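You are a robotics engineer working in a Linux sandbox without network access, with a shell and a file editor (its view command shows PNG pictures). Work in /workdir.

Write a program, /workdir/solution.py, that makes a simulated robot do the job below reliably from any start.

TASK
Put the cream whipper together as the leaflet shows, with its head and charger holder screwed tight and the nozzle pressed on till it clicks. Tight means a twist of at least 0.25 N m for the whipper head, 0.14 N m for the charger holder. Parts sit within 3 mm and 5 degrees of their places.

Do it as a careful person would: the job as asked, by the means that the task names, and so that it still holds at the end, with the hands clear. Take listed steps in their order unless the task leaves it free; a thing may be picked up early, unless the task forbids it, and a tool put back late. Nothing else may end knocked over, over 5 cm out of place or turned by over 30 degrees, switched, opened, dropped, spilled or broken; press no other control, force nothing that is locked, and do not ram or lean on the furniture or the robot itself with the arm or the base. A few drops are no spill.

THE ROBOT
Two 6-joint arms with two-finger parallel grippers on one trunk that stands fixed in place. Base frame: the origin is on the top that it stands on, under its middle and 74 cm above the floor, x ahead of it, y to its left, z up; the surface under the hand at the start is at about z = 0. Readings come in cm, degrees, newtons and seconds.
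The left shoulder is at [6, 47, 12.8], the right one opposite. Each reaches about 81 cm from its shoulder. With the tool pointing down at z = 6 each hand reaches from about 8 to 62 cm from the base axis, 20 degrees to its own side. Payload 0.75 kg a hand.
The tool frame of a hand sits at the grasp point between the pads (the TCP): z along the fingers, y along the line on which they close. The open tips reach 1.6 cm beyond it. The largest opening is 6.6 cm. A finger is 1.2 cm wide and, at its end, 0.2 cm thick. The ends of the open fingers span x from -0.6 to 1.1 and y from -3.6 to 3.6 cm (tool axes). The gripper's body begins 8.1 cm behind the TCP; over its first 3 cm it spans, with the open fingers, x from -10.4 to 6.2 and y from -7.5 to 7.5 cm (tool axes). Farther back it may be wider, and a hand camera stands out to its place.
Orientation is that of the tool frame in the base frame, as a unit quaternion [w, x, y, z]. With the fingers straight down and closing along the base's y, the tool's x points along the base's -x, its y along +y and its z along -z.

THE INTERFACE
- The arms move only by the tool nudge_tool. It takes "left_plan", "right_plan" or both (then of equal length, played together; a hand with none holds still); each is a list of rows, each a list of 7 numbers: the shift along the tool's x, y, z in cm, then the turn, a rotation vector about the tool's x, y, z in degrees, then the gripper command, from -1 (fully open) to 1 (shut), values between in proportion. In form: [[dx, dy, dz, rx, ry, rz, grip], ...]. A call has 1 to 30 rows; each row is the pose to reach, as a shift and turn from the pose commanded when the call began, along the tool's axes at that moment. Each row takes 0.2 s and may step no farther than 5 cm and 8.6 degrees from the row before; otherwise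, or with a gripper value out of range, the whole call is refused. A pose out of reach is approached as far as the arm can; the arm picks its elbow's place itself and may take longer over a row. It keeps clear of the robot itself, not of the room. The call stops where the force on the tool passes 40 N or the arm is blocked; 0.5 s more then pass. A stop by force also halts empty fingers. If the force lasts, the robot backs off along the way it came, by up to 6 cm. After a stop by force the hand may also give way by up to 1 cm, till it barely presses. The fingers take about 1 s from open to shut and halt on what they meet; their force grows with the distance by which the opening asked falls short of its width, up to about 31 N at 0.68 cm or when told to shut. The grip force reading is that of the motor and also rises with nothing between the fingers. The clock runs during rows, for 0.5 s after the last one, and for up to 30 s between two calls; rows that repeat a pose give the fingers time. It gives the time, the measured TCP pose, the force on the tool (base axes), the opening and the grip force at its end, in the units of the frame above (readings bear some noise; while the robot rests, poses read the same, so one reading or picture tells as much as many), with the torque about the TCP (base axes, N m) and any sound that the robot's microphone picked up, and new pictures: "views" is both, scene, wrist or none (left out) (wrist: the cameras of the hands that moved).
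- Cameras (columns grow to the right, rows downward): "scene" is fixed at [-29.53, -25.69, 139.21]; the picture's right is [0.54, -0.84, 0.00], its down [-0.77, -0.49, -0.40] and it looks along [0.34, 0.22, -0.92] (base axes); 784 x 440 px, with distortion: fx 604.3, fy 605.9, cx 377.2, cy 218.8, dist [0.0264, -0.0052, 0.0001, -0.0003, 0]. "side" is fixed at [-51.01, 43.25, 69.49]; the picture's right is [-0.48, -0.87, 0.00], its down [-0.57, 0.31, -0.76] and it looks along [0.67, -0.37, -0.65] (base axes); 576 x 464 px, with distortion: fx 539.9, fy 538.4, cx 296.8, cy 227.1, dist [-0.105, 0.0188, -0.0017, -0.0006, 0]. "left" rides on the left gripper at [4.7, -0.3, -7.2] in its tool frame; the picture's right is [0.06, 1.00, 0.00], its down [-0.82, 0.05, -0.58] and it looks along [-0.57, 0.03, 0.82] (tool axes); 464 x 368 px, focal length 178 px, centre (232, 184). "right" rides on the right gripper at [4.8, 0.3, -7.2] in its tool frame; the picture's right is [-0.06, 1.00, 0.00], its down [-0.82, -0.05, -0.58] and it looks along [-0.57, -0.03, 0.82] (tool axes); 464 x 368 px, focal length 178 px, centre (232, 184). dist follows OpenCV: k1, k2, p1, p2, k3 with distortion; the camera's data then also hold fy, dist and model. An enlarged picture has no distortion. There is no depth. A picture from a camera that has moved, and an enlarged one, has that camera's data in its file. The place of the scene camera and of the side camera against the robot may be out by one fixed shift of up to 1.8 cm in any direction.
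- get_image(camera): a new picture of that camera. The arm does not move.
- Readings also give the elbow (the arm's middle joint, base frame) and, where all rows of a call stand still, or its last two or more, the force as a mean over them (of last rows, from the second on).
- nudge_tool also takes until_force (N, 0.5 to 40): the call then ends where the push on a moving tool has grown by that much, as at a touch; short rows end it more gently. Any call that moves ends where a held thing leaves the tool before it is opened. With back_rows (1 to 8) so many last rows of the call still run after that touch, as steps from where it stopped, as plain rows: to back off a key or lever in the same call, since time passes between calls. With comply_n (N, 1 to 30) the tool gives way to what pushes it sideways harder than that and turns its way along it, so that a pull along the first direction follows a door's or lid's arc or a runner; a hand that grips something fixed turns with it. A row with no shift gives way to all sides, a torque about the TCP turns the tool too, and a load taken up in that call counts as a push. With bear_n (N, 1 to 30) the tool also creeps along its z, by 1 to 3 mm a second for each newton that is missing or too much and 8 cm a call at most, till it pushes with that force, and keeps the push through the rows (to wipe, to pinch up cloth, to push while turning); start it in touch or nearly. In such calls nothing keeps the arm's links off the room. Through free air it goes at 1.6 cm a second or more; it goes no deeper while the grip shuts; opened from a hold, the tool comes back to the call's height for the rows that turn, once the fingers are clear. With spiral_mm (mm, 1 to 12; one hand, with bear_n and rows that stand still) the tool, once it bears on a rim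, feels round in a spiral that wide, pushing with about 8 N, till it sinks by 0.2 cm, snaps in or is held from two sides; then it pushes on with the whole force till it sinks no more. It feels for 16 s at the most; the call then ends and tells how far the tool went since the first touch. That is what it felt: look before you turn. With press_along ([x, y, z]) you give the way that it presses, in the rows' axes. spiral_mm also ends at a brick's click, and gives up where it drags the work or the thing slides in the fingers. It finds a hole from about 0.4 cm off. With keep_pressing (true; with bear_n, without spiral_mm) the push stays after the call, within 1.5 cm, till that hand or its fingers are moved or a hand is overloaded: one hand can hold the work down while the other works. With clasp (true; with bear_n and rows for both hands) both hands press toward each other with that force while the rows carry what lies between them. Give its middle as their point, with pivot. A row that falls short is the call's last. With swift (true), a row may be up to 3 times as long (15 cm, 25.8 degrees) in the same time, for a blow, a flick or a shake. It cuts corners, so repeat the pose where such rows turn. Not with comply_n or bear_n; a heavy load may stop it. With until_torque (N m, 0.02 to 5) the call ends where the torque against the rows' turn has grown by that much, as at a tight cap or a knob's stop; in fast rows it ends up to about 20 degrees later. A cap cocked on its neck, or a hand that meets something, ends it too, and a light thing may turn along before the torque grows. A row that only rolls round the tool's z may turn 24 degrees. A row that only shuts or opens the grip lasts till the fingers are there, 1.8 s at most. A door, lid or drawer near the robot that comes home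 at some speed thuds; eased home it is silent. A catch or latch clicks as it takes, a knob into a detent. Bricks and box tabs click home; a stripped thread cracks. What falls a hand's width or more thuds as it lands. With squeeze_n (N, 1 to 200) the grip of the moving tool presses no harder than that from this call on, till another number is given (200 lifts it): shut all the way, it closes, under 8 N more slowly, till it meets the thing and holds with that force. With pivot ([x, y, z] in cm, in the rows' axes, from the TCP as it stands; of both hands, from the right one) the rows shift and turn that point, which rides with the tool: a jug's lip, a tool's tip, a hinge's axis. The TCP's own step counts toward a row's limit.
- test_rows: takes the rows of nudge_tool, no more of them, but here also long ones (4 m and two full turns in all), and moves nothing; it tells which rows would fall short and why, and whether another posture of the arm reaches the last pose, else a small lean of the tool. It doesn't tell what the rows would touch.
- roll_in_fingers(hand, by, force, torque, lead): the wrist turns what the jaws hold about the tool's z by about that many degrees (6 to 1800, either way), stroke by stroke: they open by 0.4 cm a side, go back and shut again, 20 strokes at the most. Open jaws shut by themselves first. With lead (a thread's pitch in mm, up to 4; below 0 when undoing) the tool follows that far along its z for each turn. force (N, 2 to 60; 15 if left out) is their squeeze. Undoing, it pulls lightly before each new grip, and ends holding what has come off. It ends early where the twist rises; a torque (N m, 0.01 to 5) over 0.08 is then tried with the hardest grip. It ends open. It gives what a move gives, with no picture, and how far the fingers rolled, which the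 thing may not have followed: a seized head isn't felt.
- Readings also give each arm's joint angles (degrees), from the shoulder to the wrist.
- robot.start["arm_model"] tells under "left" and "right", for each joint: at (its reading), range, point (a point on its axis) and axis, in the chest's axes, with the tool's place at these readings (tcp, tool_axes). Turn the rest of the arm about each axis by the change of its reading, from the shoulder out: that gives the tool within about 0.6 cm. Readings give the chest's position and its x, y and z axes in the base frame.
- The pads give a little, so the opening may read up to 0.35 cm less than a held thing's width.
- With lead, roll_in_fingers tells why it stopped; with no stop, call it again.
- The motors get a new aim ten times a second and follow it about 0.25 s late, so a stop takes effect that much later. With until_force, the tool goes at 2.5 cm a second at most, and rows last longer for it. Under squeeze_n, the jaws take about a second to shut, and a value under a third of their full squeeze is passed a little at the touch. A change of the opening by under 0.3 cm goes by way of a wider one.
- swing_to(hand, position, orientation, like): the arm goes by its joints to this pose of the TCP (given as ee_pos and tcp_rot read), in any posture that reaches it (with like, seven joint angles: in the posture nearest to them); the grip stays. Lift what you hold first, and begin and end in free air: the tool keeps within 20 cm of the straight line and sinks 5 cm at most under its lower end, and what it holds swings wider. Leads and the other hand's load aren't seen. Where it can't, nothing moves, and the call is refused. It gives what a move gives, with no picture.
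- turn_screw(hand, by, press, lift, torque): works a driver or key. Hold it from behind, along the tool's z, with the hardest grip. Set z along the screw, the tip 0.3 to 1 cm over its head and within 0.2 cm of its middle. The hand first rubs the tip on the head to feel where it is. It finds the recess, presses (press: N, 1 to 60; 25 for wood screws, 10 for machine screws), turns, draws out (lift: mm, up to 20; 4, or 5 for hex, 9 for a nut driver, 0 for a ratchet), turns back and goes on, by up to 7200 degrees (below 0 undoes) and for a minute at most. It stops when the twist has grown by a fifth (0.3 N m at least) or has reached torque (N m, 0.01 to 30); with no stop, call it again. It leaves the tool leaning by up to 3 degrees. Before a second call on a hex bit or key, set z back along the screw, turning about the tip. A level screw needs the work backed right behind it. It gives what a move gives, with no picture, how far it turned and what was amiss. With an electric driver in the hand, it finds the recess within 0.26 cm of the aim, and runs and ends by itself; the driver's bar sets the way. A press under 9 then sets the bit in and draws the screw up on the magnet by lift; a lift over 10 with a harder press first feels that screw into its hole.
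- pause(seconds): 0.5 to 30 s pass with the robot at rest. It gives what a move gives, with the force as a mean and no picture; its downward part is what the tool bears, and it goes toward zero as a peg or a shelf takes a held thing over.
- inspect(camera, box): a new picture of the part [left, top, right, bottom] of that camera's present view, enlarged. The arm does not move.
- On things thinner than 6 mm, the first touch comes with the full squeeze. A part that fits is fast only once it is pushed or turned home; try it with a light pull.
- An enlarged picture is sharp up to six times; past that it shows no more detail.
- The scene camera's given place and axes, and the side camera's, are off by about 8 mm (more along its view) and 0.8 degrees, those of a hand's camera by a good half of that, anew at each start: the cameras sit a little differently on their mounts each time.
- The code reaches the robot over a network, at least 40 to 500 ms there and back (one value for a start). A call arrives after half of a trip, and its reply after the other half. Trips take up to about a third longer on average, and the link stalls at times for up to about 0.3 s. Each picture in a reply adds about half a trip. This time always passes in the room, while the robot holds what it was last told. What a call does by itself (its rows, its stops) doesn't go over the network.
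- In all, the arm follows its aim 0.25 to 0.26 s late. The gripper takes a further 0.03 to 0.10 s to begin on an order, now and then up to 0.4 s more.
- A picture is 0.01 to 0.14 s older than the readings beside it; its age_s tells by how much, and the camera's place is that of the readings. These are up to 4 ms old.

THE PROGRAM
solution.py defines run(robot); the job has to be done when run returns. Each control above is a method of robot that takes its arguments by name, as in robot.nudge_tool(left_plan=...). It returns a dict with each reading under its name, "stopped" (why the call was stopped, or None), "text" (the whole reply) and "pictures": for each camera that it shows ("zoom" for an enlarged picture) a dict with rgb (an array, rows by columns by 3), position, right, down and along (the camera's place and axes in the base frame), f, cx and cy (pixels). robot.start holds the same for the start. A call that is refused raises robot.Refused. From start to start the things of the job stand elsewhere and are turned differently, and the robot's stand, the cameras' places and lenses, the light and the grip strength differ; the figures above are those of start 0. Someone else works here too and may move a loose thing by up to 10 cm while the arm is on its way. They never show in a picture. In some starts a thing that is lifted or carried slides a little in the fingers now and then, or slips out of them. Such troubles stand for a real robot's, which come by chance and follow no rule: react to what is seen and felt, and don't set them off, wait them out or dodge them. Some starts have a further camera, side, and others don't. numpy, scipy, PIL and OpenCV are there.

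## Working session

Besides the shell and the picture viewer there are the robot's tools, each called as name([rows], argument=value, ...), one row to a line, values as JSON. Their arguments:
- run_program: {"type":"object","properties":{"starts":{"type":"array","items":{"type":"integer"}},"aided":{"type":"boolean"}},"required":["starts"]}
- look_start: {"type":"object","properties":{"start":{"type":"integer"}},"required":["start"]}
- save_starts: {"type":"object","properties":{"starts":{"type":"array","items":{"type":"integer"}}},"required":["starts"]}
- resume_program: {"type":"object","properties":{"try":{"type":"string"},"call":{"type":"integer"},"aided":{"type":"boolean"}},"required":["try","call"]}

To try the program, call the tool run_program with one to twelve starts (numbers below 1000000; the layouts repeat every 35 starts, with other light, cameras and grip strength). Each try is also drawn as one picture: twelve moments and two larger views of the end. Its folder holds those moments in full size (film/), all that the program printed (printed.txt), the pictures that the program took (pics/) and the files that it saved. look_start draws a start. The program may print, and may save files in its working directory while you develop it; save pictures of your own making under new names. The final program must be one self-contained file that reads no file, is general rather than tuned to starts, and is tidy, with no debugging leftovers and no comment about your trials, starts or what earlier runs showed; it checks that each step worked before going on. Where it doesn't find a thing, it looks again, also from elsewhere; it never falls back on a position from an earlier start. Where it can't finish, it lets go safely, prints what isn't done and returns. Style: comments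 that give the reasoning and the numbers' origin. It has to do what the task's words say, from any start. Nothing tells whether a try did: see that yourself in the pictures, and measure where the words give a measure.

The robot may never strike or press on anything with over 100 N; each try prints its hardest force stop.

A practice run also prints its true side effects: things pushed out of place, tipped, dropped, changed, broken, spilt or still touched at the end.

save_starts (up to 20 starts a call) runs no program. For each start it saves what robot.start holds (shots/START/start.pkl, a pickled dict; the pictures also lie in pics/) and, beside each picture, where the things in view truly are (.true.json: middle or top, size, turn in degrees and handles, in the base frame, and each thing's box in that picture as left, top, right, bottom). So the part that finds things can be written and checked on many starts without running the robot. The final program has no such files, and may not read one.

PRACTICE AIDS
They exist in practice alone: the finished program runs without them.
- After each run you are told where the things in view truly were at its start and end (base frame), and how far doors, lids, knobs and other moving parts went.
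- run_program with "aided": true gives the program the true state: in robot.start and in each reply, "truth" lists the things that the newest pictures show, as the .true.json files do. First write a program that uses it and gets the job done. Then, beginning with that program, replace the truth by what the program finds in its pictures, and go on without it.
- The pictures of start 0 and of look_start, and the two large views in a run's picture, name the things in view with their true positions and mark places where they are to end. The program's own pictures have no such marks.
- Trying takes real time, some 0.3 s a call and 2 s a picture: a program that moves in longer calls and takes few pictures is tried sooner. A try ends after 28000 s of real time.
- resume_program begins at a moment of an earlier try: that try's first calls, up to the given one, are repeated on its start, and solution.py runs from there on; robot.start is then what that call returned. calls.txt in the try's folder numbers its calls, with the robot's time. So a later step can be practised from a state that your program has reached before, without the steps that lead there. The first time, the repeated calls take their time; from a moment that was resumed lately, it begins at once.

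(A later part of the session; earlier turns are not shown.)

```bash
cd /workdir; cat src/e_survey.py src/f_arm.py src/g_find.py
```

```text
# ---------------------------------------------------------------- calibration

class Survey:
    """One least-squares estimate of the arms' joint offsets, all cameras' mounts and the places of standing things.

    The readings are some degrees off, but constant joint offsets explain nearly all of that. Things of known shape
    that stand upright on the table serve as landmarks: every sighting of one improves the whole estimate.
    """

    def __init__(self):
        self.index, self.mounts, self.sightings = {}, {}, []
        self.x, self.cov = np.zeros(0), np.zeros((0, 0))
        self.old, self.pull = np.zeros((0, 0)), np.zeros(0)  # the priors and older sightings say: old @ x = pull

    def declare(self, key, value, sigma):
        self.index[key] = np.arange(len(self.x), len(self.x) + len(value))
        variance = np.square(sigma)
        self.x, self.cov = np.r_[self.x, value], block_diag(self.cov, np.diag(variance))
        self.old, self.pull = block_diag(self.old, np.diag(1 / variance)), np.r_[self.pull, value / variance]

    def __getitem__(self, key):
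        return self.x[self.index[key]]

    def add_camera(self, name, mount):
        """mount: the given pose, of a hand camera in its tool's frame. The sigmas are the stated errors."""
        self.mounts[name] = mount
        if name in SHOULDER:
            self.declare(name, np.zeros(6), [0.5, 0.35, 0.6] + [0.4] * 3)
            self.declare((name, "joints"), np.zeros(6), [1.2, 1.2, 1.5, 2.5, 2.5, 2.0])
            self.declare((name, "foot"), np.zeros(3), [0.3, 0.3, 0.1])
        else:
            self.declare(name, np.zeros(6), [1.2] * 3 + [0.6] * 3)

    def add_mark(self, pose, spread, rise):
        """A new landmark (x, y, z, yaw); spread and rise are how far its place and its height are in doubt."""
        key = len(self.index)
        self.declare(key, vec(*pose.p, pose.yaw), [spread, spread, rise, 20])
        return key

    def mark(self, key):
        return Pose(self[key][:3], spin(self[key][3]))

    def mount(self, name):
        return self.mounts[name].moved(self[name][:3], self[name][3:])

    def tool(self, side, angles):
        """Where the tool truly is at these joint readings."""
        return links(side, angles + self[side, "joints"])[2].moved(self[side, "foot"])

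    def angles(self, side, tool, like):
        """The joint readings at which the tool is truly at this pose, or None."""
        a = joints(side, tool.moved(-self[side, "foot"]), like)
        return None if a is None else a - self[side, "joints"]

    def camera(self, name, angles=None):
        return self.mount(name) if angles is None else self.tool(name, angles) @ self.mount(name)

    def _drift(self, name, angles, point, key):
        """How a landmark moves against a camera (shift at the point, turn) per unit of each unknown."""
        J = np.zeros((6, len(self.x)))

        def hinge(columns, origins, axes):
            J[:, columns] = -np.r_[np.radians(np.cross(axes, point - origins)).T, axes.T]

        frame = np.eye(3) if angles is None else self.tool(name, angles).R
        J[:3, self.index[name][:3]] = -frame
        hinge(self.index[name][3:], self.camera(name, angles).p, frame.T)
        if angles is not None and key != "fingers":
            hinge(self.index[name, "joints"], *hinges(name, angles + self[name, "joints"]))
            J[:3, self.index[name, "foot"]] = -np.eye(3)
        if key not in ("fingers", None):
            J[[0, 1, 2, 5], self.index[key]] = 1
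        return J

    def doubt(self, view, point, key=None):
        """Standard deviation (cm across the line of sight) of where a view should show a landmark's point."""
        J = self._drift(view.name, view.angles, point, key)[:3]
        J = view.pose.R[:, :2].T @ J
        return float(np.sqrt(np.linalg.eigvalsh(J @ self.cov @ J.T)[-1]))

    @staticmethod
    def _sighting(found, key):
        view = found.view
        S, b = found.evidence()
        return view.name, view.angles, key, found.shape, view.pose.inv() @ found.pose, S @ block_diag(view.pose.R, view.pose.R), b

    def _residual(self, name, angles, key, shape, seen, S, b):
        camera = self.camera(name, angles)
        seen = camera @ seen
        expected = self.tool(name, angles) if key == "fingers" else self.mark(key)
        turned = turn_of(between(seen.axis, expected.axis) if shape.round else expected.R @ seen.R.T)
        S = S @ block_diag(camera.R.T, camera.R.T)
        J = self._drift(name, angles, seen(shape.middle), key)
        if shape.round:
            J[5] = 0
        return S @ np.r_[expected(shape.middle) - seen(shape.middle), turned] - b, S @ J

    def absorb(self, fits):
        """Take in one picture's fits (by landmark, or "fingers"); returns the keys of those that disagree with the rest."""
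        sightings = {key: self._sighting(found, key) for key, found in fits.items()}
        rows = {key: self._residual(*sighting) for key, sighting in sightings.items()}

        def misfit(without=None):
            kept = [row for key, row in rows.items() if key != without]
            if not kept:
                return 0.0
            r, J = (np.concatenate(part) for part in zip(*kept))
            return r @ np.linalg.solve(np.eye(len(r)) + J @ self.cov @ J.T, r)

        while rows:
            worst = min(rows, key=misfit)
            if misfit() - misfit(worst) < 7 ** 2:  # seven standard deviations
                break
            del rows[worst]
        self.sightings += [sightings[key] for key in rows]
        for n in range(3 if rows else 0):
            self._improve(settled=n > 0, retire=max(0, len(self.sightings) - 30) if n == 2 else 0)
        return [key for key in fits if key not in rows]

    def _improve(self, settled, retire):
        """One Gauss-Newton step. Sightings that fit badly lose weight; the oldest are kept only as linear terms."""
        H, g = self.old.copy(), self.pull.copy()
        for i, sighting in enumerate(self.sightings, 1):
            r, J = self._residual(*sighting)
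            w = 1 / (1 + r @ r / 16) if settled else 1 / np.sqrt(1 + r @ r / 400)
            H += w * J.T @ J
            g += w * J.T @ (J @ self.x - r)
            if i == retire:
                self.old, self.pull = H.copy(), g.copy()
        del self.sightings[:retire]
        self.cov = np.linalg.inv(H)
        self.x = np.linalg.solve(H, g)


# ---------------------------------------------------------------- moving an arm

OPEN = 6.6
# Friction holds a joint until its aim leads by this much (degrees); measured by creeping each joint to and fro.
PLAY = vec(0.17, 0.55, 0.35, 0.15, 0.17, 0.15)
STIFFNESS = vec(0.75, 3.0, 4.0, 0.17, 0.65, 0.18)  # N m per degree, from force readings against the joints' lag
SWEEP = vec(1.2, 1.0, 0.85, 0.4, 0.4, 0.25)  # the most that any bit of the arm moves, in cm per degree of each joint
PARK = vec(0, -19, 91, 0, 109, 0)  # drawn in, pointing ahead, hand down and above everything on the table

# The arm as balls (x, y, z, radius), laid over pictures of it: a finger, the hand's rails, camera, motor and wrist.
FINGER_BALLS = np.array([(0.33, 0.15, 1.2, 0.65), (0.1, 0.45, 0, 1.0), (-0.1, 0.9, -1.6, 1.5), (0, 1.5, -3.6, 2.2),
                         (-0.2, 2.2, -6.3, 2.8)])
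HAND_BALLS = np.array([*[(x, y, -9.9, 2.1) for x in (-1.9, 1.5) for y in (-5.9, -2, 2, 5.9)],
                       (4.9, 0, -8.4, 1.9), (3.8, 0, -11, 1.8), (-5.2, 0, -11.3, 2.6), (-9, -1.1, -12, 3.3),
                       (-9, 1.1, -12, 3.3), (0, 0, -13.5, 3.3), (0, 0, -17.5, 3.8)])
FOREARM_BALLS = np.array([(0, 5), (0.17, 5), (0.35, 3.8), (0.53, 3.8), (0.7, 4.5), (0.87, 5.5), (1, 5.5)])  # share, radius
UPPER_BALLS = np.array([(0.2, 3.5), (0.4, 3), (0.6, 3), (0.8, 3.5), (1, 5.5)])


class Mishap(Exception):
    """Something did not go as it should; the job takes stock and tries again."""


def line(start, end, step=3.0, degrees=7.0):
    """Poses along the straight way, without the start."""
    shift, rotation = end.p - start.p, turn_of(end.R @ start.R.T)
    n = int(max(1, np.ceil(norm(shift) / step), np.ceil(norm(rotation) / degrees)))
    return [start.moved(shift * i / n, rotation * i / n) for i in range(1, n + 1)]


def backed(tool, distance):
    return tool @ Pose((0, 0, -distance))


class Arm:
    """Takes true tool poses and commands ahead of them by each joint's play and sag, which it learns as it goes."""

    def __init__(self, robot, side, survey):
        self.robot, self.side, self.survey = robot, side, survey
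        self.read(robot.start)
        self.aim = self.angles.copy()  # the joint angles last commanded; rows are given from their pose
        self.sag = np.zeros(6)
        self.grip = 1 - 2 * min(self.width, OPEN) / OPEN
        self.load = self.hold = None  # the name of what it carries, and that thing's pose in the tool frame

    def read(self, reply):
        self.reply = reply
        mirror = -1 if self.side == "left" else 1
        self.angles = np.delete(reply[self.side + "_joint angles"], 2) * (mirror, 1, 1, mirror, 1, mirror)
        w, x, y, z = reply[self.side + "_tcp_rot"]
        self.refine(Pose(reply[self.side + "_ee_pos"], Rotation.from_quat([x, y, z, w]).as_matrix()))
        self.width, self.twist = reply[self.side + "_gripper_width"], reply[self.side + "_wrist_torque"][2]

    def refine(self, reading):
        """The tool's pose is read more finely than the joints."""
        self.reading, exact = reading, joints(self.side, reading, self.angles)
        if exact is not None and np.abs(exact - self.angles).max() < 2:
            self.angles = exact

    @property
    def tool(self):
        return self.survey.tool(self.side, self.angles)

    def balls(self, angles, opening):
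        """Rows (x, y, z, radius): the fingers' ten come first, the upper arm's five last."""
        a, foot = angles + self.survey[self.side, "joints"], self.survey[self.side, "foot"]
        elbow, wrist, tool = links(self.side, a)
        fingers = [on_finger(FINGER_BALLS[:, :3], opening, side) for side in (-1, 1)]
        upper = (spin(a[0]) @ pitch(a[1]))[:, 2] * UPPER[2]
        centres = np.r_[tool(np.concatenate([*fingers, HAND_BALLS[:, :3]])), wrist + FOREARM_BALLS[:, :1] * (elbow - wrist),
                        SHOULDER[self.side] + UPPER_BALLS[:, :1] * upper]
        radii = [rows[:, -1] for rows in (FINGER_BALLS, FINGER_BALLS, HAND_BALLS, FOREARM_BALLS, UPPER_BALLS)]
        return np.c_[centres + foot, np.concatenate(radii)]

    def solve(self, poses, like=None):
        """Joint readings for a run of tool poses, or None where one is out of reach."""
        path, a = [], self.angles if like is None else like
        for pose in poses:
            a = self.survey.angles(self.side, pose, a)
            if a is None or (a < LOWEST).any() or (a > HIGHEST).any():
                return None
            path.append(a)
        return path

    def send(self, aims, **options):
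        """Command these joint angles, in as many rows and calls as their limits need. False: a stop asked for came."""
        last = self.aim
        steps = []
        for aim in aims:
            move = links(self.side, last)[2].inv() @ links(self.side, aim)[2]
            n = int(max(1, np.ceil(norm(move.p) / 4.6), np.ceil(norm(turn_of(move.R)) / 8.2)))
            steps += [last + (aim - last) * i / n for i in range(1, n + 1)]
            last = aim
        while steps:
            start = links(self.side, self.aim)[2].inv()
            moves = [start @ links(self.side, aim)[2] for aim in steps[:30]]
            count = next((i for i, move in enumerate(moves) if norm(turn_of(move.R)) > 170), len(moves))
            rows = [[*move.p.tolist(), *turn_of(move.R).tolist(), float(self.grip)] for move in moves[:count]]
            self.aim, steps = steps[count - 1], steps[count:]
            self.read(self.robot.nudge_tool(**{self.side + "_plan": rows}, **options))
            why = self.reply["stopped"]
            if why:  # the robot now aims at about where it is
                self.aim, self.sag = self.angles.copy(), np.zeros(6)
                if "amount asked" not in why:
                    raise Mishap(f"the {self.side} arm stopped ({why})")
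                return False
        return True

    def follow(self, path, push=None, rest=0, touching=False, **options):
        """Go through these joint readings; push is a force (N, base axes) to exert on whatever is there."""
        if path is None:
            raise Mishap(f"a pose is out of the {self.side} arm's reach")
        before = last = self.angles
        lead, aims = np.zeros(6), []
        for a in path:
            moving = np.abs(a - last) > 0.07
            lead, last = np.where(moving, PLAY * np.sign(a - last), lead), np.where(moving, a, last)
            aims.append(a + lead + self.sag + self.yielding(a, push))
        done = self.send(aims + aims[-1:] * rest, **options)
        if done and push is None and not touching:
            lag = self.aim - self.angles
            told = np.where(lead != 0, lag - lead, np.clip(self.sag, lag - PLAY, lag + PLAY))
            # Each landing scatters by 0.1 degrees, so after a short move only a part of the miss is sag.
            self.sag += np.clip(0.45 + norm(self.angles - before) / 40, 0, 1) * np.clip(told - self.sag, -1.5, 1.5)
        return done

    def yielding(self, a, force):
        """By how much the joints give under a force at the tool."""
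        if force is None:
            return np.zeros(6)
        points, axes = hinges(self.side, a)
        return np.cross(axes, links(self.side, a)[2].p - points) @ force / 100 / STIFFNESS

    def go(self, pose, step=2.0, within=None, **options):
        """Straight to a pose, step cm a row; with within (cm), correct until the readings say that it is that near."""
        self.follow(self.solve(line(self.tool, pose, step)), **options)
        for _ in range(6 if within else 0):
            before = self.miss(pose)
            if before < within:
                break
            self.follow(self.solve([pose]))
            if self.miss(pose) > max(0.5, 0.8 * before):  # friction alone leaves less than 0.5 cm
                raise Mishap(f"something holds the {self.side} hand back")

    def miss(self, pose):
        off = pose.inv() @ self.tool
        return max(norm(off.p), 0.15 * norm(turn_of(off.R)))

    def swing(self, stops):
        """By the joints from stop to stop, easing in and out so that no corner is cut and a load isn't jolted."""
        path, last = [], self.angles
        for stop in stops:
            n = int(max(norm((stop - last) * SWEEP) / (2.2 if self.load else 3), np.abs(stop - last).max() / 6)) + 2
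            path += [last + (stop - last) * (1 - np.cos(np.pi * i / n)) / 2 for i in range(1, n + 1)]
            last = stop
        self.follow(path, rest=1)

    def open(self, width=OPEN):
        self.grip, self.load = 1 - 2 * min(width, OPEN) / OPEN, None
        self.send([self.aim])

    def shut(self):
        self.grip = 1
        self.send([self.aim] * 2)


class Room:
    """The solids that one arm has to keep clear of, and ways between them."""

    def __init__(self, arm, solids):
        self.arm, self.solids = arm, [(solid, pose.inv()) for solid, pose in solids]

    def body(self, angles, opening, loaded):
        balls = self.arm.balls(angles, opening)[:-5]
        if loaded:
            shape, place = SHAPES[self.arm.load], self.arm.survey.tool(self.arm.side, angles) @ self.arm.hold
            skin = hoops(*[(shape.radius, z) for z in np.linspace(0, shape.height, int(shape.height / 2) + 2)])
            balls = np.r_[balls, np.c_[place(skin), np.full(len(skin), 0.4)]]
        return balls

    def measure(self, path, opening, loaded=False):
        """For each posture the least distance (cm) to any solid, and the heights of all balls' undersides."""
        balls = np.array([self.body(a, opening, loaded) for a in path])
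        gaps = [(solid.distance(into(balls[..., :3])) - balls[..., 3]).min(1) for solid, into in self.solids]
        return np.min(gaps, 0), balls[..., 2] - balls[..., 3]

    def gap(self, path, opening):
        """The least distance along a path; -1 if it is None or takes more than the fingers within 0.7 cm of the table."""
        if path is None:
            return -1.0
        gaps, bottoms = self.measure(path, opening)
        return gaps.min() if bottoms[:, 10:].min() > 0.7 else -1.0

    def route(self, goal):
        """Joint stops from where the arm is to the goal: the shortest way by a few higher and drawn-in postures."""
        arm, loaded = self.arm, self.arm.load is not None
        nodes = [arm.angles, goal]
        for a in nodes[:2]:
            tool = arm.survey.tool(arm.side, a)
            for pose in (tool.moved(7 * UP), tool.moved(15 * UP), backed(tool, 10)):
                nodes += arm.solve([pose], a) or []
            nodes += [PARK + (a[0], 0, 0, 0, 0, roll) for roll in (a[5], 0)]
            nodes += [a + (0, -lift, 0, 0, lift, 0) for lift in (12, 25)]
        nodes += [PARK + (a[0], 0, 0, 0, 0, b[5]) for a, b in ((arm.angles, goal), (goal, arm.angles))]
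        nodes = nodes[:2] + [a for a in nodes[2:] if (a > LOWEST).all() and (a < HIGHEST).all()]
        ends, bottoms = self.measure(nodes[:2], arm.width, loaded)
        floor = min(15, bottoms.min()) - 1  # 14 cm is above anything that someone may have put in the way

        def free(a, b, growth):  # 2 cm covers sag and trailing; less will do near an end that is itself closer
            path = np.linspace(a, b, int(norm((b - a) * SWEEP) / 1.5) + 3)
            gaps, bottoms = self.measure(path, arm.width, loaded)
            need = ends - 0.3 + growth * np.linalg.norm((path[:, None] - nodes[:2]) * SWEEP, axis=2)
            return bottoms.min() > floor and (gaps > np.minimum(2, need.min(1))).all()

        for growth in (0.15, 0):
            queue, reached = [(0.0, [0])], set()
            while queue:
                length, way = heapq.heappop(queue)
                if way[-1] in reached or len(way) > 1 and not free(nodes[way[-2]], nodes[way[-1]], growth):
                    continue
                if way[-1] == 1:
                    return [nodes[i] for i in way[1:]]
                reached.add(way[-1])
                for i in set(range(len(nodes))) - reached:
                    heapq.heappush(queue, (length + 5 + norm((nodes[i] - nodes[way[-1]]) * SWEEP), way + [i]))
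        raise Mishap(f"the {arm.side} arm has no free way")


# ---------------------------------------------------------------- finding things in a picture

SPOTS = grid(np.arange(-22, 48, 0.5), np.arange(-50, 50, 0.5))


def standing(view, name, spots, others=(), count=3):
    """Fits of a thing standing on the likeliest of the spots, best first; score joins colour and outline."""
    shape, fits = SHAPES[name], []
    spots = spots[view.inside(view.pixels(spots + shape.middle)) & ((spots - view.pose.p) @ view.pose.axis > 1)]
    if not len(spots):
        return fits
    match = colour_match(view, shape, spots)
    keep = match > 0.2
    for solid, pose in view.covers:
        keep[keep] = ~solid.hides(pose.inv()(spots[keep] + shape.middle), pose.inv()(view.pose.p))
    spots, match = spots[keep], match[keep]
    for i in peaks(spots, match, 2.0, 0.5 * match.max(initial=0), count):
        pose, reach = Pose(spots[i]), 0.6 * view.scale(spots[i] + shape.middle) + 1
        if not shape.round:
            pose = best_yaw(view, shape, pose, reach, others)
        found = fit(view, shape, pose, [0.6, 0.6, 0.15, 0.5, 0.5, 8], reach, others)
        found.match = match[i]
        found.score = found.merit * match[i] * min(1, found.shown / 0.6)
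        fits.append(found)
    return sorted(fits, key=lambda found: -found.score)


def best_yaw(view, shape, pose, reach, others=()):
    def merit(yaw):
        outline = Outline(view, shape, Pose(pose.p, spin(yaw)), others, spacing=2.5)
        return outline.best_shift(reach, max(0.8, reach / 6))[1] if len(outline) > 8 else 0

    return Pose(pose.p, spin(max(range(0, 360, 12), key=merit)))


def find_leaflet(view):
    """It stands beyond the parts, facing the robot, or behind the post, facing the same way as the robot."""
    best, pose = 0, None
    for yaw in (*range(-117, -60, 3), *range(63, 120, 3)):
        spots = grid(np.arange(28, 56) if yaw < 0 else np.arange(-36, -10), np.arange(-28, 29))
        match = colour_match(view, LEAFLET, spots, yaw)
        if match.max() > best:
            best, pose = match.max(), Pose(spots[match.argmax()], spin(yaw))
    if pose is None:
        return None
    found = fit(view, LEAFLET, pose, [1, 1, 0.1, 0.2, 0.2, 3], 1.5 * view.scale(pose.p))
    found.match = best
    found.score = best * found.merit
    return found


def find_table(view):
    """The table as a solid: the convex hull of all that has its colour, apart from specks."""
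    bare = view.sample(view.tint("table"), SPOTS[:, None]).reshape(len(np.unique(SPOTS[:, 0])), -1) > 0.5
    labels, _ = ndimage.label(ndimage.binary_opening(bare, np.ones((5, 5))))
    areas = np.bincount(labels.ravel())
    spots = SPOTS[((labels > 0) & (areas[labels] > 0.2 * areas[1:].max(initial=0))).ravel()]
    return Hull(np.r_[spots - 50 * UP, spots + 50 * UP]) if len(spots) > 2000 else None
```

```bash
cd /workdir; cat src/h_eyes.py src/i_plan.py
```

```text
# ---------------------------------------------------------------- keeping track of the things

class Eyes:
    """Where everything is. Each picture checks the things in it, and looks for those that have gone missing."""

    def __init__(self, robot, survey, arms):
        self.robot, self.survey, self.arms = robot, survey, arms
        self.marks = {}  # the things whose place is known, with their landmarks
        self.built = {"bottle": 0.0}  # the parts of the whipper so far, with the heights of their feet
        self.leaflet = self.table = None
        pictures = robot.start["pictures"]
        self.fixed = [name for name in ("scene", "side") if name in pictures]
        for name in self.fixed:
            survey.add_camera(name, View(pictures[name]).given)
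        for side, arm in arms.items():
            survey.add_camera(side, arm.reading.inv() @ View(pictures[side]).given)
        for side in arms:
            self.sight_fingers(self.view(side, pictures[side]))
        self.overview(self.view("scene", pictures["scene"]))

    def pose(self, name):
        if name not in self.marks:
            raise Mishap(f"the {name} is not where it was")
        return self.survey.mark(self.marks[name])

    def things(self):
        return {name: self.pose(name) for name in self.marks}

    def expect(self, name, pose, spread=20.0, rise=0.003):
        """From now on the thing is taken to be at this pose, give or take spread sideways and rise in height."""
        self.marks[name] = self.survey.add_mark(pose, spread, rise)

    def loosen(self):
        """The whipper may have been nudged."""
        for name in self.showing():
            self.expect(name, Pose((*self.pose(name).p[:2], self.built[name]), self.pose(name).R), 0.25)

    def add(self, name, pose):
        """A part has been put on the whipper."""
        self.built[name] = pose.p[2]
        self.expect(name, pose, 0.15)
        for hidden in self.built.keys() - self.showing():
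            self.marks.pop(hidden, None)

    def showing(self):
        """The whipper's parts but for the gasket under the head and the charger in the holder."""
        return [name for name in self.built if dict(gasket="head", charger="holder").get(name) not in self.built]

    @property
    def top(self):
        """The whipper's uppermost large part, by which it is found."""
        return [name for name in self.built if name in ("bottle", "gasket", "head")][-1]

    def lost(self):
        held = [arm.load for arm in self.arms.values()]
        return [name for name in SHAPES if name not in self.marks and name not in held
                and (name not in self.built or name == self.top)]

    def solids(self, things):
        solids = [(HULLS[name], pose) for name, pose in things.items()] + [(hull, Pose()) for hull in FIXED]
        if "head" in things:
            solids.append((HULLS["lever"], things["head"]))
        return solids + ([(HULLS["leaflet"], self.leaflet.pose)] if self.leaflet else [])

    def view(self, camera, picture):
        view = View(picture)
        view.name, view.angles = camera, None
        if camera in self.arms:
            self.arms[camera].refine(view.given @ self.survey.mounts[camera].inv())
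            view.angles = self.arms[camera].angles.copy()
        return self.dress(view)

    def dress(self, view):
        """The picture with its camera's pose as now estimated, and with what stands in its way."""
        view = copy.copy(view)
        view.pose, view.covers = self.survey.camera(view.name, view.angles), self.solids({})
        for side, arm in self.arms.items():
            if side == view.name:
                view.covers += [(hull, arm.tool) for hull in finger_hulls(arm.width)]
            else:
                view.covers.append((Balls(arm.balls(arm.angles, arm.width) * (1, 1, 1, 0.85)), Pose()))
            if arm.load:
                view.covers.append((SHAPES[arm.load], arm.tool @ arm.hold))
        return view

    def take(self, camera):
        return self.view(camera, self.robot.get_image(camera=camera)["pictures"][camera])

    def zoom(self, view, point):
        """An enlargement at about 14 pixels per cm around a point."""
        size = vec(view.w, view.h) * view.scale(point) / 14
        corner = np.clip(view.pixels(point) - size / 2, 0, vec(view.w, view.h) - size)
        reply = self.robot.inspect(camera=view.name, box=[int(v) for v in (*corner, *(corner + size))])
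        return self.view(view.name, reply["pictures"]["zoom"])

    def sight_fingers(self, view):
        arm = self.arms[view.name]
        view.covers = []
        found = fit(view, finger_edges(arm.width), arm.tool, [0.6] * 3 + [0.4] * 3, 1.3 * view.scale(arm.tool.p),
                    depths=np.arange(-2.1, 2.2, 0.3))
        if found.merit > 0.3:
            self.survey.absorb({"fingers": found})

    def others(self, view, name):
        """The other things, as far as they could hide some of this one."""
        sight = unit(view.pose.p - self.pose(name).p) if name in self.marks else None
        return [(SHAPES[other], self.pose(other)) for other in self.marks if other != name and
                (sight is None or norm(np.cross(self.pose(other).p - self.pose(name).p, sight)) < 17)]

    def search(self, view, name):
        """Fits of a thing on any spot that no other thing takes up."""
        family = self.built if name in self.built else [name]
        rest = {other: pose for other, pose in self.things().items() if other not in family}
        spots = SPOTS
        for solid, pose in self.solids(rest):
            spots = spots[solid.distance(pose.inv()(spots + 0.5 * UP)) > 0.6 * SHAPES[name].radius]
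        return standing(view, name, spots + self.built.get(name, 0) * UP, [(SHAPES[other], rest[other]) for other in rest])

    def confirm(self, view, name):
        """A fit of the thing near its known place, False if it should show there but doesn't, None if it is hidden."""
        shape, pose, others = SHAPES[name], self.pose(name), self.others(view, name)
        outline = Outline(view, shape, pose, others)
        shown, doubt = len(outline) / outline.total, self.survey.doubt(view, pose(shape.middle), self.marks[name])
        if shown < 0.3:
            return None
        if doubt < 0.45:
            found = fit(view, shape, pose, [doubt + 0.1] * 3 + [0.5, 0.5, 4], 3 * doubt * view.scale(pose.p) + 2, others)
            if found.merit > 0.28 and found.shown > 0.3:
                return found
        else:
            around = np.arange(-3 * doubt, 3 * doubt + 0.5, 0.5)
            fits = standing(view, name, pose.p + grid(around, around), others, 2)
            if fits and fits[0].score > SURE[name]:
                return fits[0]
        return False if shown > 0.7 else None

    def update(self, view):
        """Use a picture; returns the fits of the things seen in it."""
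        answers = {name: self.confirm(view, name) for name in self.marks}
        seen = {name: found for name, found in answers.items() if found}
        odd = self.survey.absorb({self.marks[name]: found for name, found in seen.items()})
        view = self.dress(view)
        for name in SHAPES:
            doubted = answers.get(name) is False or self.marks.get(name) in odd
            if doubted:
                seen.pop(name, None)
            if not (name in self.lost() or doubted and (name not in self.built or name == self.top)):
                continue
            fits = self.search(view, name)
            if fits and fits[0].score > SURE[name]:
                seen[name] = fits[0]
                self.moved(name, fits[0])
            elif doubted and self.gone(view, name):
                print(f"the {name} has gone from its place")
                for part in self.built if name in self.built else [name]:
                    self.marks.pop(part, None)
        return seen

    def gone(self, view, name):
        """Whether there is nothing but table where the thing should show."""
        shape, pose = SHAPES[name], self.pose(name)
        sure = self.survey.doubt(view, pose(shape.middle), self.marks[name]) < 0.5
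        return sure and np.nanmean(view.sample(view.tint("table"), pose(shape.colour[1])[None])) > 0.85

    def pin(self, name, found):
        """Let one sighting alone say where a thing is. That cancels the arm's flex in the posture it was taken in."""
        self.expect(name, Pose((*found.pose.p[:2], self.built.get(name, 0)), spin(found.pose.yaw)))
        self.survey.absorb({self.marks[name]: found})

    def moved(self, name, found):
        if name in self.marks and norm(found.pose.p - self.pose(name).p) > 1:
            print(f"the {name} has moved by {norm(found.pose.p - self.pose(name).p):.1f} cm")
        self.pin(name, found)
        for part in self.showing() if name in self.built else ():
            if part != name:
                at = SEATS[part].at if part in SEATS else MID
                self.expect(part, self.pose(name) @ Pose((*at, self.built[part] - self.built[name])), 0.15)

    def overview(self, view):
        """Use a picture of a fixed camera, which also shows the leaflet and how far the table goes."""
        view.covers = [cover for cover in view.covers if cover[0] is not HULLS["leaflet"]]
        found = find_leaflet(view)
        if found and found.match > 0.6 and (not self.leaflet or found.score > 0.8 * self.leaflet.score):
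            self.leaflet = found
        if view.name == "scene":
            self.table = find_table(view)
        self.update(self.dress(view))

    def scan(self):
        """Look at the table with the fixed cameras, enlarging what might be a missing thing."""
        for camera in self.fixed:
            view = self.take(camera)
            self.overview(view)
            for name in self.lost():
                for found in self.search(view, name):
                    if name in self.lost() and found.match > 0.35:
                        self.update(self.zoom(view, found.pose(SHAPES[name].middle)))
            if self.leaflet and not self.lost():
                break

    def look(self, arm):
        """Use a picture of a hand's camera: first for what it holds, then for what stands around."""
        view = self.take(arm.side)
        if arm.load:
            self.in_hand(arm, view)
        return self.update(self.dress(view))

    def sight(self, arm, name):
        """Look, and place a thing by this picture; returns its fit."""
        found = self.look(arm).get(name)
        if not found:
            raise Mishap(f"the {name} does not show where it should")
        self.pin(name, found)
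        return found

    def sight_flank(self, arm):
        """Place the bottle by its two sides, as the hand sees them that is about to grip it."""
        view, pose = self.take(arm.side), self.pose("bottle")
        found = fit(view, FLANK, pose, [0.5, 0.5, 0.02, 0.3, 0.3, 1], 1.5 * view.scale(pose(FLANK.middle)), depths=(-1, -0.5, 0, 0.5, 1))
        if found.merit < 0.3 or self.survey.absorb({self.marks["bottle"]: found}):
            raise Mishap("the bottle does not show where it should")
        self.pin("bottle", found)
        return found

    def in_hand(self, arm, view):
        """Measure how the load sits. It can slide between the flat pads and swivel there, but hardly leave their middle."""
        shape, close = SHAPES[arm.load], copy.copy(view)
        close.pose, close.covers = self.survey.mount(arm.side), [(hull, Pose()) for hull in finger_hulls(arm.width)]
        pinch = arm.hold.inv()(vec(TIP_X, 0, TIP))
        scale = close.scale(arm.hold(shape.middle))
        found = fit(close, shape, arm.hold, [0.12, 0.05, 0.12, 1, 2, 2], 0.2 * scale, origin=pinch)
        if found.merit < 0.3:
            raise Mishap(f"the {arm.load} does not sit in the fingers as it should")
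        arm.hold = found.pose
        return found


# ---------------------------------------------------------------- choosing how to do it

LEANS = (0, 15, -15, 30, -30, 45, -45)
HEADINGS = range(0, 360, 15)
SIDEWAYS = vec(0, 0, 0, 0, -40, 0)  # the wrist bent up, as it is when the hand holds the bottle from the side
Fetch = namedtuple("Fetch", "cost arm tool hover")


def hand(heading, lean=0):
    """Fingers down and the hand camera looking toward the heading; with lean, the fingers point a little that way."""
    return spin(heading) @ pitch(180 - lean)


def grasp(name, pose, R):
    """The tool pose, turned as R, that has the pads' middle on the part's axis."""
    grip = GRIPS[name]
    return Pose(pose(grip.height * UP), R) @ Pose((-TIP_X, 0, grip.depth - TIP))


def opening_for(name):
    return min(OPEN, GRIPS[name].width + 2.2)


def misses_lever(tool, head):
    """The lever points along the head's y; from 20 degrees before its x to 60 after, the open fingers pass it."""
    return abs(wrap(bearing(tool.R[:, 1]) - head.yaw - 20, 180)) <= 30


def upright(hold, heading):
    """The tool's orientation, with this heading, at which the part that it holds stands upright."""
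    R = between(pitch(180) @ hold.axis, UP) @ pitch(180)
    return spin(heading + 90 - bearing(R[:, 1])) @ R


def carrying(hold, heading, foot, aside=0.0):
    """The tool pose that has the part upright with its foot at a point, or that far beyond it along the heading."""
    R = upright(hold, heading)
    return Pose(foot + aside * spin(heading)[:, 0] - R @ hold.p, R)


def seat_point(name, things, z):
    return things[SEATS[name].on]((*SEATS[name].at, z))


def stance(bottle, heading):
    """The way to a side grip: down before the bottle, then in. The hand's motor is on top, its camera underneath.

    The tips pass the axis by 0.8 cm only, as the fingers' roots are too narrow for the bottle.
    """
    return [Pose(bottle.p + spin(heading) @ vec(-back, 0, z), spin(heading) @ pitch(95))
            for back, z in ((10, 20), (9, 13), (7, 7.5), (0.8, 7.5))]


def without(things, *names):
    return {name: pose for name, pose in things.items() if name not in names}


class Planner:
    """Geometry only: which arm takes a part and how, and where the whipper is built. things maps names to poses."""

    def __init__(self, arms, eyes):
        self.arms, self.eyes = arms, eyes

    def other(self, arm):
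        return next(other for other in self.arms.values() if other is not arm)

    def room(self, arm, things, beside=None):
        """beside: the other arm's joint angles, if not its present ones."""
        other = self.other(arm)
        return Room(arm, self.eyes.solids(things) + [(Balls(other.balls(other.angles if beside is None else beside, OPEN)), Pose())])

    @staticmethod
    def cost(room, poses, opening, least=0.5, like=PARK):
        """Low for a run of poses that is well clear of everything and far from the joints' limits; inf if it can't be."""
        path = room.arm.solve(poses, like)
        if path is None or min(a[2] for a in path) < 30 or max(abs(a[5]) for a in path) > 165:
            return np.inf  # an elbow within 20 degrees of straight has 1 cm of reach left
        gap = room.gap(path, opening)
        return np.inf if gap < least else 1.2 * max(0.0, least + 1.3 - gap) + abs(path[0][5]) / 240 + abs(path[0][3]) / 120

    def takings(self, arm, name, things, lean, beside):
        """The ways to take a part at one lean, best first. The hand comes from above the bottle's height if it can."""
        room, pose, ways = self.room(arm, without(things, name), beside), things[name], []
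        for heading in HEADINGS:
            tool = grasp(name, pose, hand(heading, lean))
            if name == "head" and not misses_lever(tool, pose):
                continue
            for extra, height in ((0, 16), (0.5, 10)):
                rise = max(height - GRIPS[name].height, 10 if name == "bottle" else 5)
                hover = rise / np.cos(np.radians(lean))
                cost = self.cost(room, [tool.moved(rise * UP), *[backed(tool, f * hover) for f in (1, 0.6, 0.3, 0)],
                                        tool.moved(rise / 2 * UP)], opening_for(name))
                if cost < np.inf:
                    ways.append(Fetch(cost + extra + (lean / 28) ** 2, arm, tool, hover))
                    break
        return sorted(ways, key=lambda way: way.cost)

    def setting(self, arm, name, hold, things, beside=None, spot=None):
        """(cost, heading) of the best way to put a held part on the whipper, or on a spot of the table."""
        room = self.room(arm, things if spot is not None else without(things, "gasket", "charger", *["bottle"] * (name in ("gasket", "head"))), beside)

        def way(heading):
            if spot is not None:
                poses = [carrying(hold, heading, spot + z * UP) for z in (10, 5, 0)]
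            else:
                seat = SEATS[name]
                poses = [carrying(hold, heading, seat_point(name, things, z), aside)
                         for z, aside in ((seat.over + 3, seat.aside), (seat.over + 1, 0), (seat.rest, 0))]
            return self.cost(room, poses + [backed(poses[-1], 6)], opening_for(name)), heading

        return min(way(heading) for heading in HEADINGS)

    def fetch(self, name, things, arms, beside=PARK, spot=None):
        """The best way for one of these arms to take a part and set it down, or None."""
        best = Fetch(np.inf, None, None, None)
        for lean in LEANS:
            for arm in arms if (lean / 28) ** 2 < best.cost else ():
                for way in self.takings(arm, name, things, lean, beside)[:1]:
                    if way.cost < best.cost:
                        cost, _ = self.setting(arm, name, way.tool.inv() @ things[name], without(things, name), beside, spot)
                        best = min(best, way._replace(cost=way.cost + cost), key=lambda way: way.cost)
        return best if best.arm else None

    def screwing(self, worker, things):
        """The cost for this arm of turning parts on the bottle: 300 degrees of roll at the head's and holder's heights."""
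        bottle = things["bottle"].p
        outward = bearing(bottle - SHOULDER[worker.side])
        poses = [Pose(bottle + spin(outward) @ vec(out, 0, z), hand(outward + way * turned))
                 for out, z, way in ((0, 14, 1), (1.4, 26.5, -1)) for turned in range(-150, 151, 50)]
        return self.cost(self.room(worker, without(things, "bottle", *SEATS), PARK), poses, OPEN, 1.5)

    def steadying(self, helper, things, beside=None):
        """(cost, heading) of the best side grip on the bottle."""
        room, bottle = self.room(helper, without(things, *self.eyes.built), beside), things["bottle"]
        straight = bearing(bottle.p - SHOULDER[helper.side])
        return min((self.cost(room, stance(bottle, straight + off), OPEN, 1.0, SIDEWAYS) + abs(off) / 60, straight + off)
                   for off in range(-70, 71, 10))

    def free_spots(self, things, apart):
        """Spots of the table that lie this far from all things and 8 cm from its edge."""
        spots = grid(np.arange(2, 36, 2), np.arange(-26, 27, 2))
        for solid, pose in self.eyes.solids(things):
            spots = spots[solid.distance(pose.inv()(spots + 0.5 * UP)) > apart]
        return spots[self.eyes.table.distance(spots) < -8] if self.eyes.table else spots

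    def effort(self, worker, things):
        """The cost of the rest of the job, with the bottle where it is in things and this arm doing the turning."""
        helper = self.other(worker)
        total = self.screwing(worker, things)
        if total < np.inf:
            total += self.steadying(helper, without(things, "gasket", "head"), PARK)[0]
        head = Pose(things["bottle"].p + 12 * UP, spin(bearing(things["bottle"].p - SHOULDER[worker.side])))
        for name in SEATS:
            if total == np.inf or name in self.eyes.built:
                continue
            way = self.fetch(name, things, [worker] if name == "nozzle" else [worker, helper])
            if way:
                total += way.cost + 0.5 * (way.arm is helper)
            else:  # it has to be handed over by way of the table, where the charger is hard to stand up
                able = any(self.takings(arm, name, things, lean, PARK) for lean in LEANS for arm in (worker, helper))
                total += (6 if name == "charger" else 3) if able else np.inf
            things = without(things, name)
            if name in ("head", "holder"):
                things[name] = head if name == "head" else things["head"] @ Pose((*INLET, SEATS[name].rest))
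        return total

    def site(self, things):
        """(worker, spot): the arm that turns the parts, and where the bottle should stand (None: where it is)."""
        choices = [(self.effort(arm, things), arm, None) for arm in self.arms.values()]
        if "head" not in self.eyes.built:
            rest = without(things, *self.eyes.built)

            def guess(arm, spot):  # best at 40 cm from the shoulder, with the parts in reach and room all round
                shared = norm(spot - SHOULDER[self.other(arm).side]) < 60
                far = sum(0.8 if shared and name != "nozzle" else 2 for name in rest
                          if name in SEATS and norm(rest[name].p - SHOULDER[arm.side]) > 62)
                near = min(norm(pose.p - spot) for pose in rest.values())
                return abs(norm(spot - SHOULDER[arm.side]) - 42) / 5 + far + max(0, 12 - near) / 2

            ranked = sorted(((arm, spot) for arm in self.arms.values() for spot in self.free_spots(rest, 5)),
                            key=lambda choice: guess(*choice))
            tried = []
            for arm, spot in ranked:
                if len(tried) == 7 or min(choice[0] for choice in choices) < 6:
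                    break
                there = dict(rest, bottle=Pose(spot))
                if any(arm is other and norm(spot - place) < 4 for other, place in tried) or self.screwing(arm, there) > 1.5:
                    continue
                cost = self.effort(arm, there)
                way = cost < np.inf and self.fetch("bottle", dict(rest, bottle=things["bottle"]), self.arms.values(), spot=spot)
                if way:
                    tried.append((arm, spot))
                    choices.append((cost + way.cost + 3, arm, spot))
        cost, arm, spot = min(choices, key=lambda choice: choice[0])
        if cost == np.inf:
            raise Mishap("there is no place to build the whipper")
        self.last = choices
        return arm, spot

    def handover(self, name, things, worker):
        """(way, spot): how the other arm can stand a part where this one can take it on."""
        giver, rest = self.other(worker), without(things, name)

        def guess(spot):
            return (max(norm(spot - SHOULDER[side]) for side in SHOULDER) / 3
                    + max(0, 14 - norm(spot - things["bottle"].p)) + max(0, 10 - min(norm(pose.p - spot) for pose in rest.values())))

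        choices = []
        for spot in sorted(self.free_spots(rest, 3.5), key=guess)[:24:2]:
            onward = self.fetch(name, dict(rest, **{name: Pose(spot, things[name].R)}), [worker])
            way = onward and self.fetch(name, things, [giver], spot=spot)
            if way:
                choices.append((way.cost + onward.cost, way, spot))
            if len(choices) == 3:
                break
        if not choices:
            raise Mishap(f"the {name} can't be brought to the whipper")
        return min(choices, key=lambda choice: choice[0])[1:]
```

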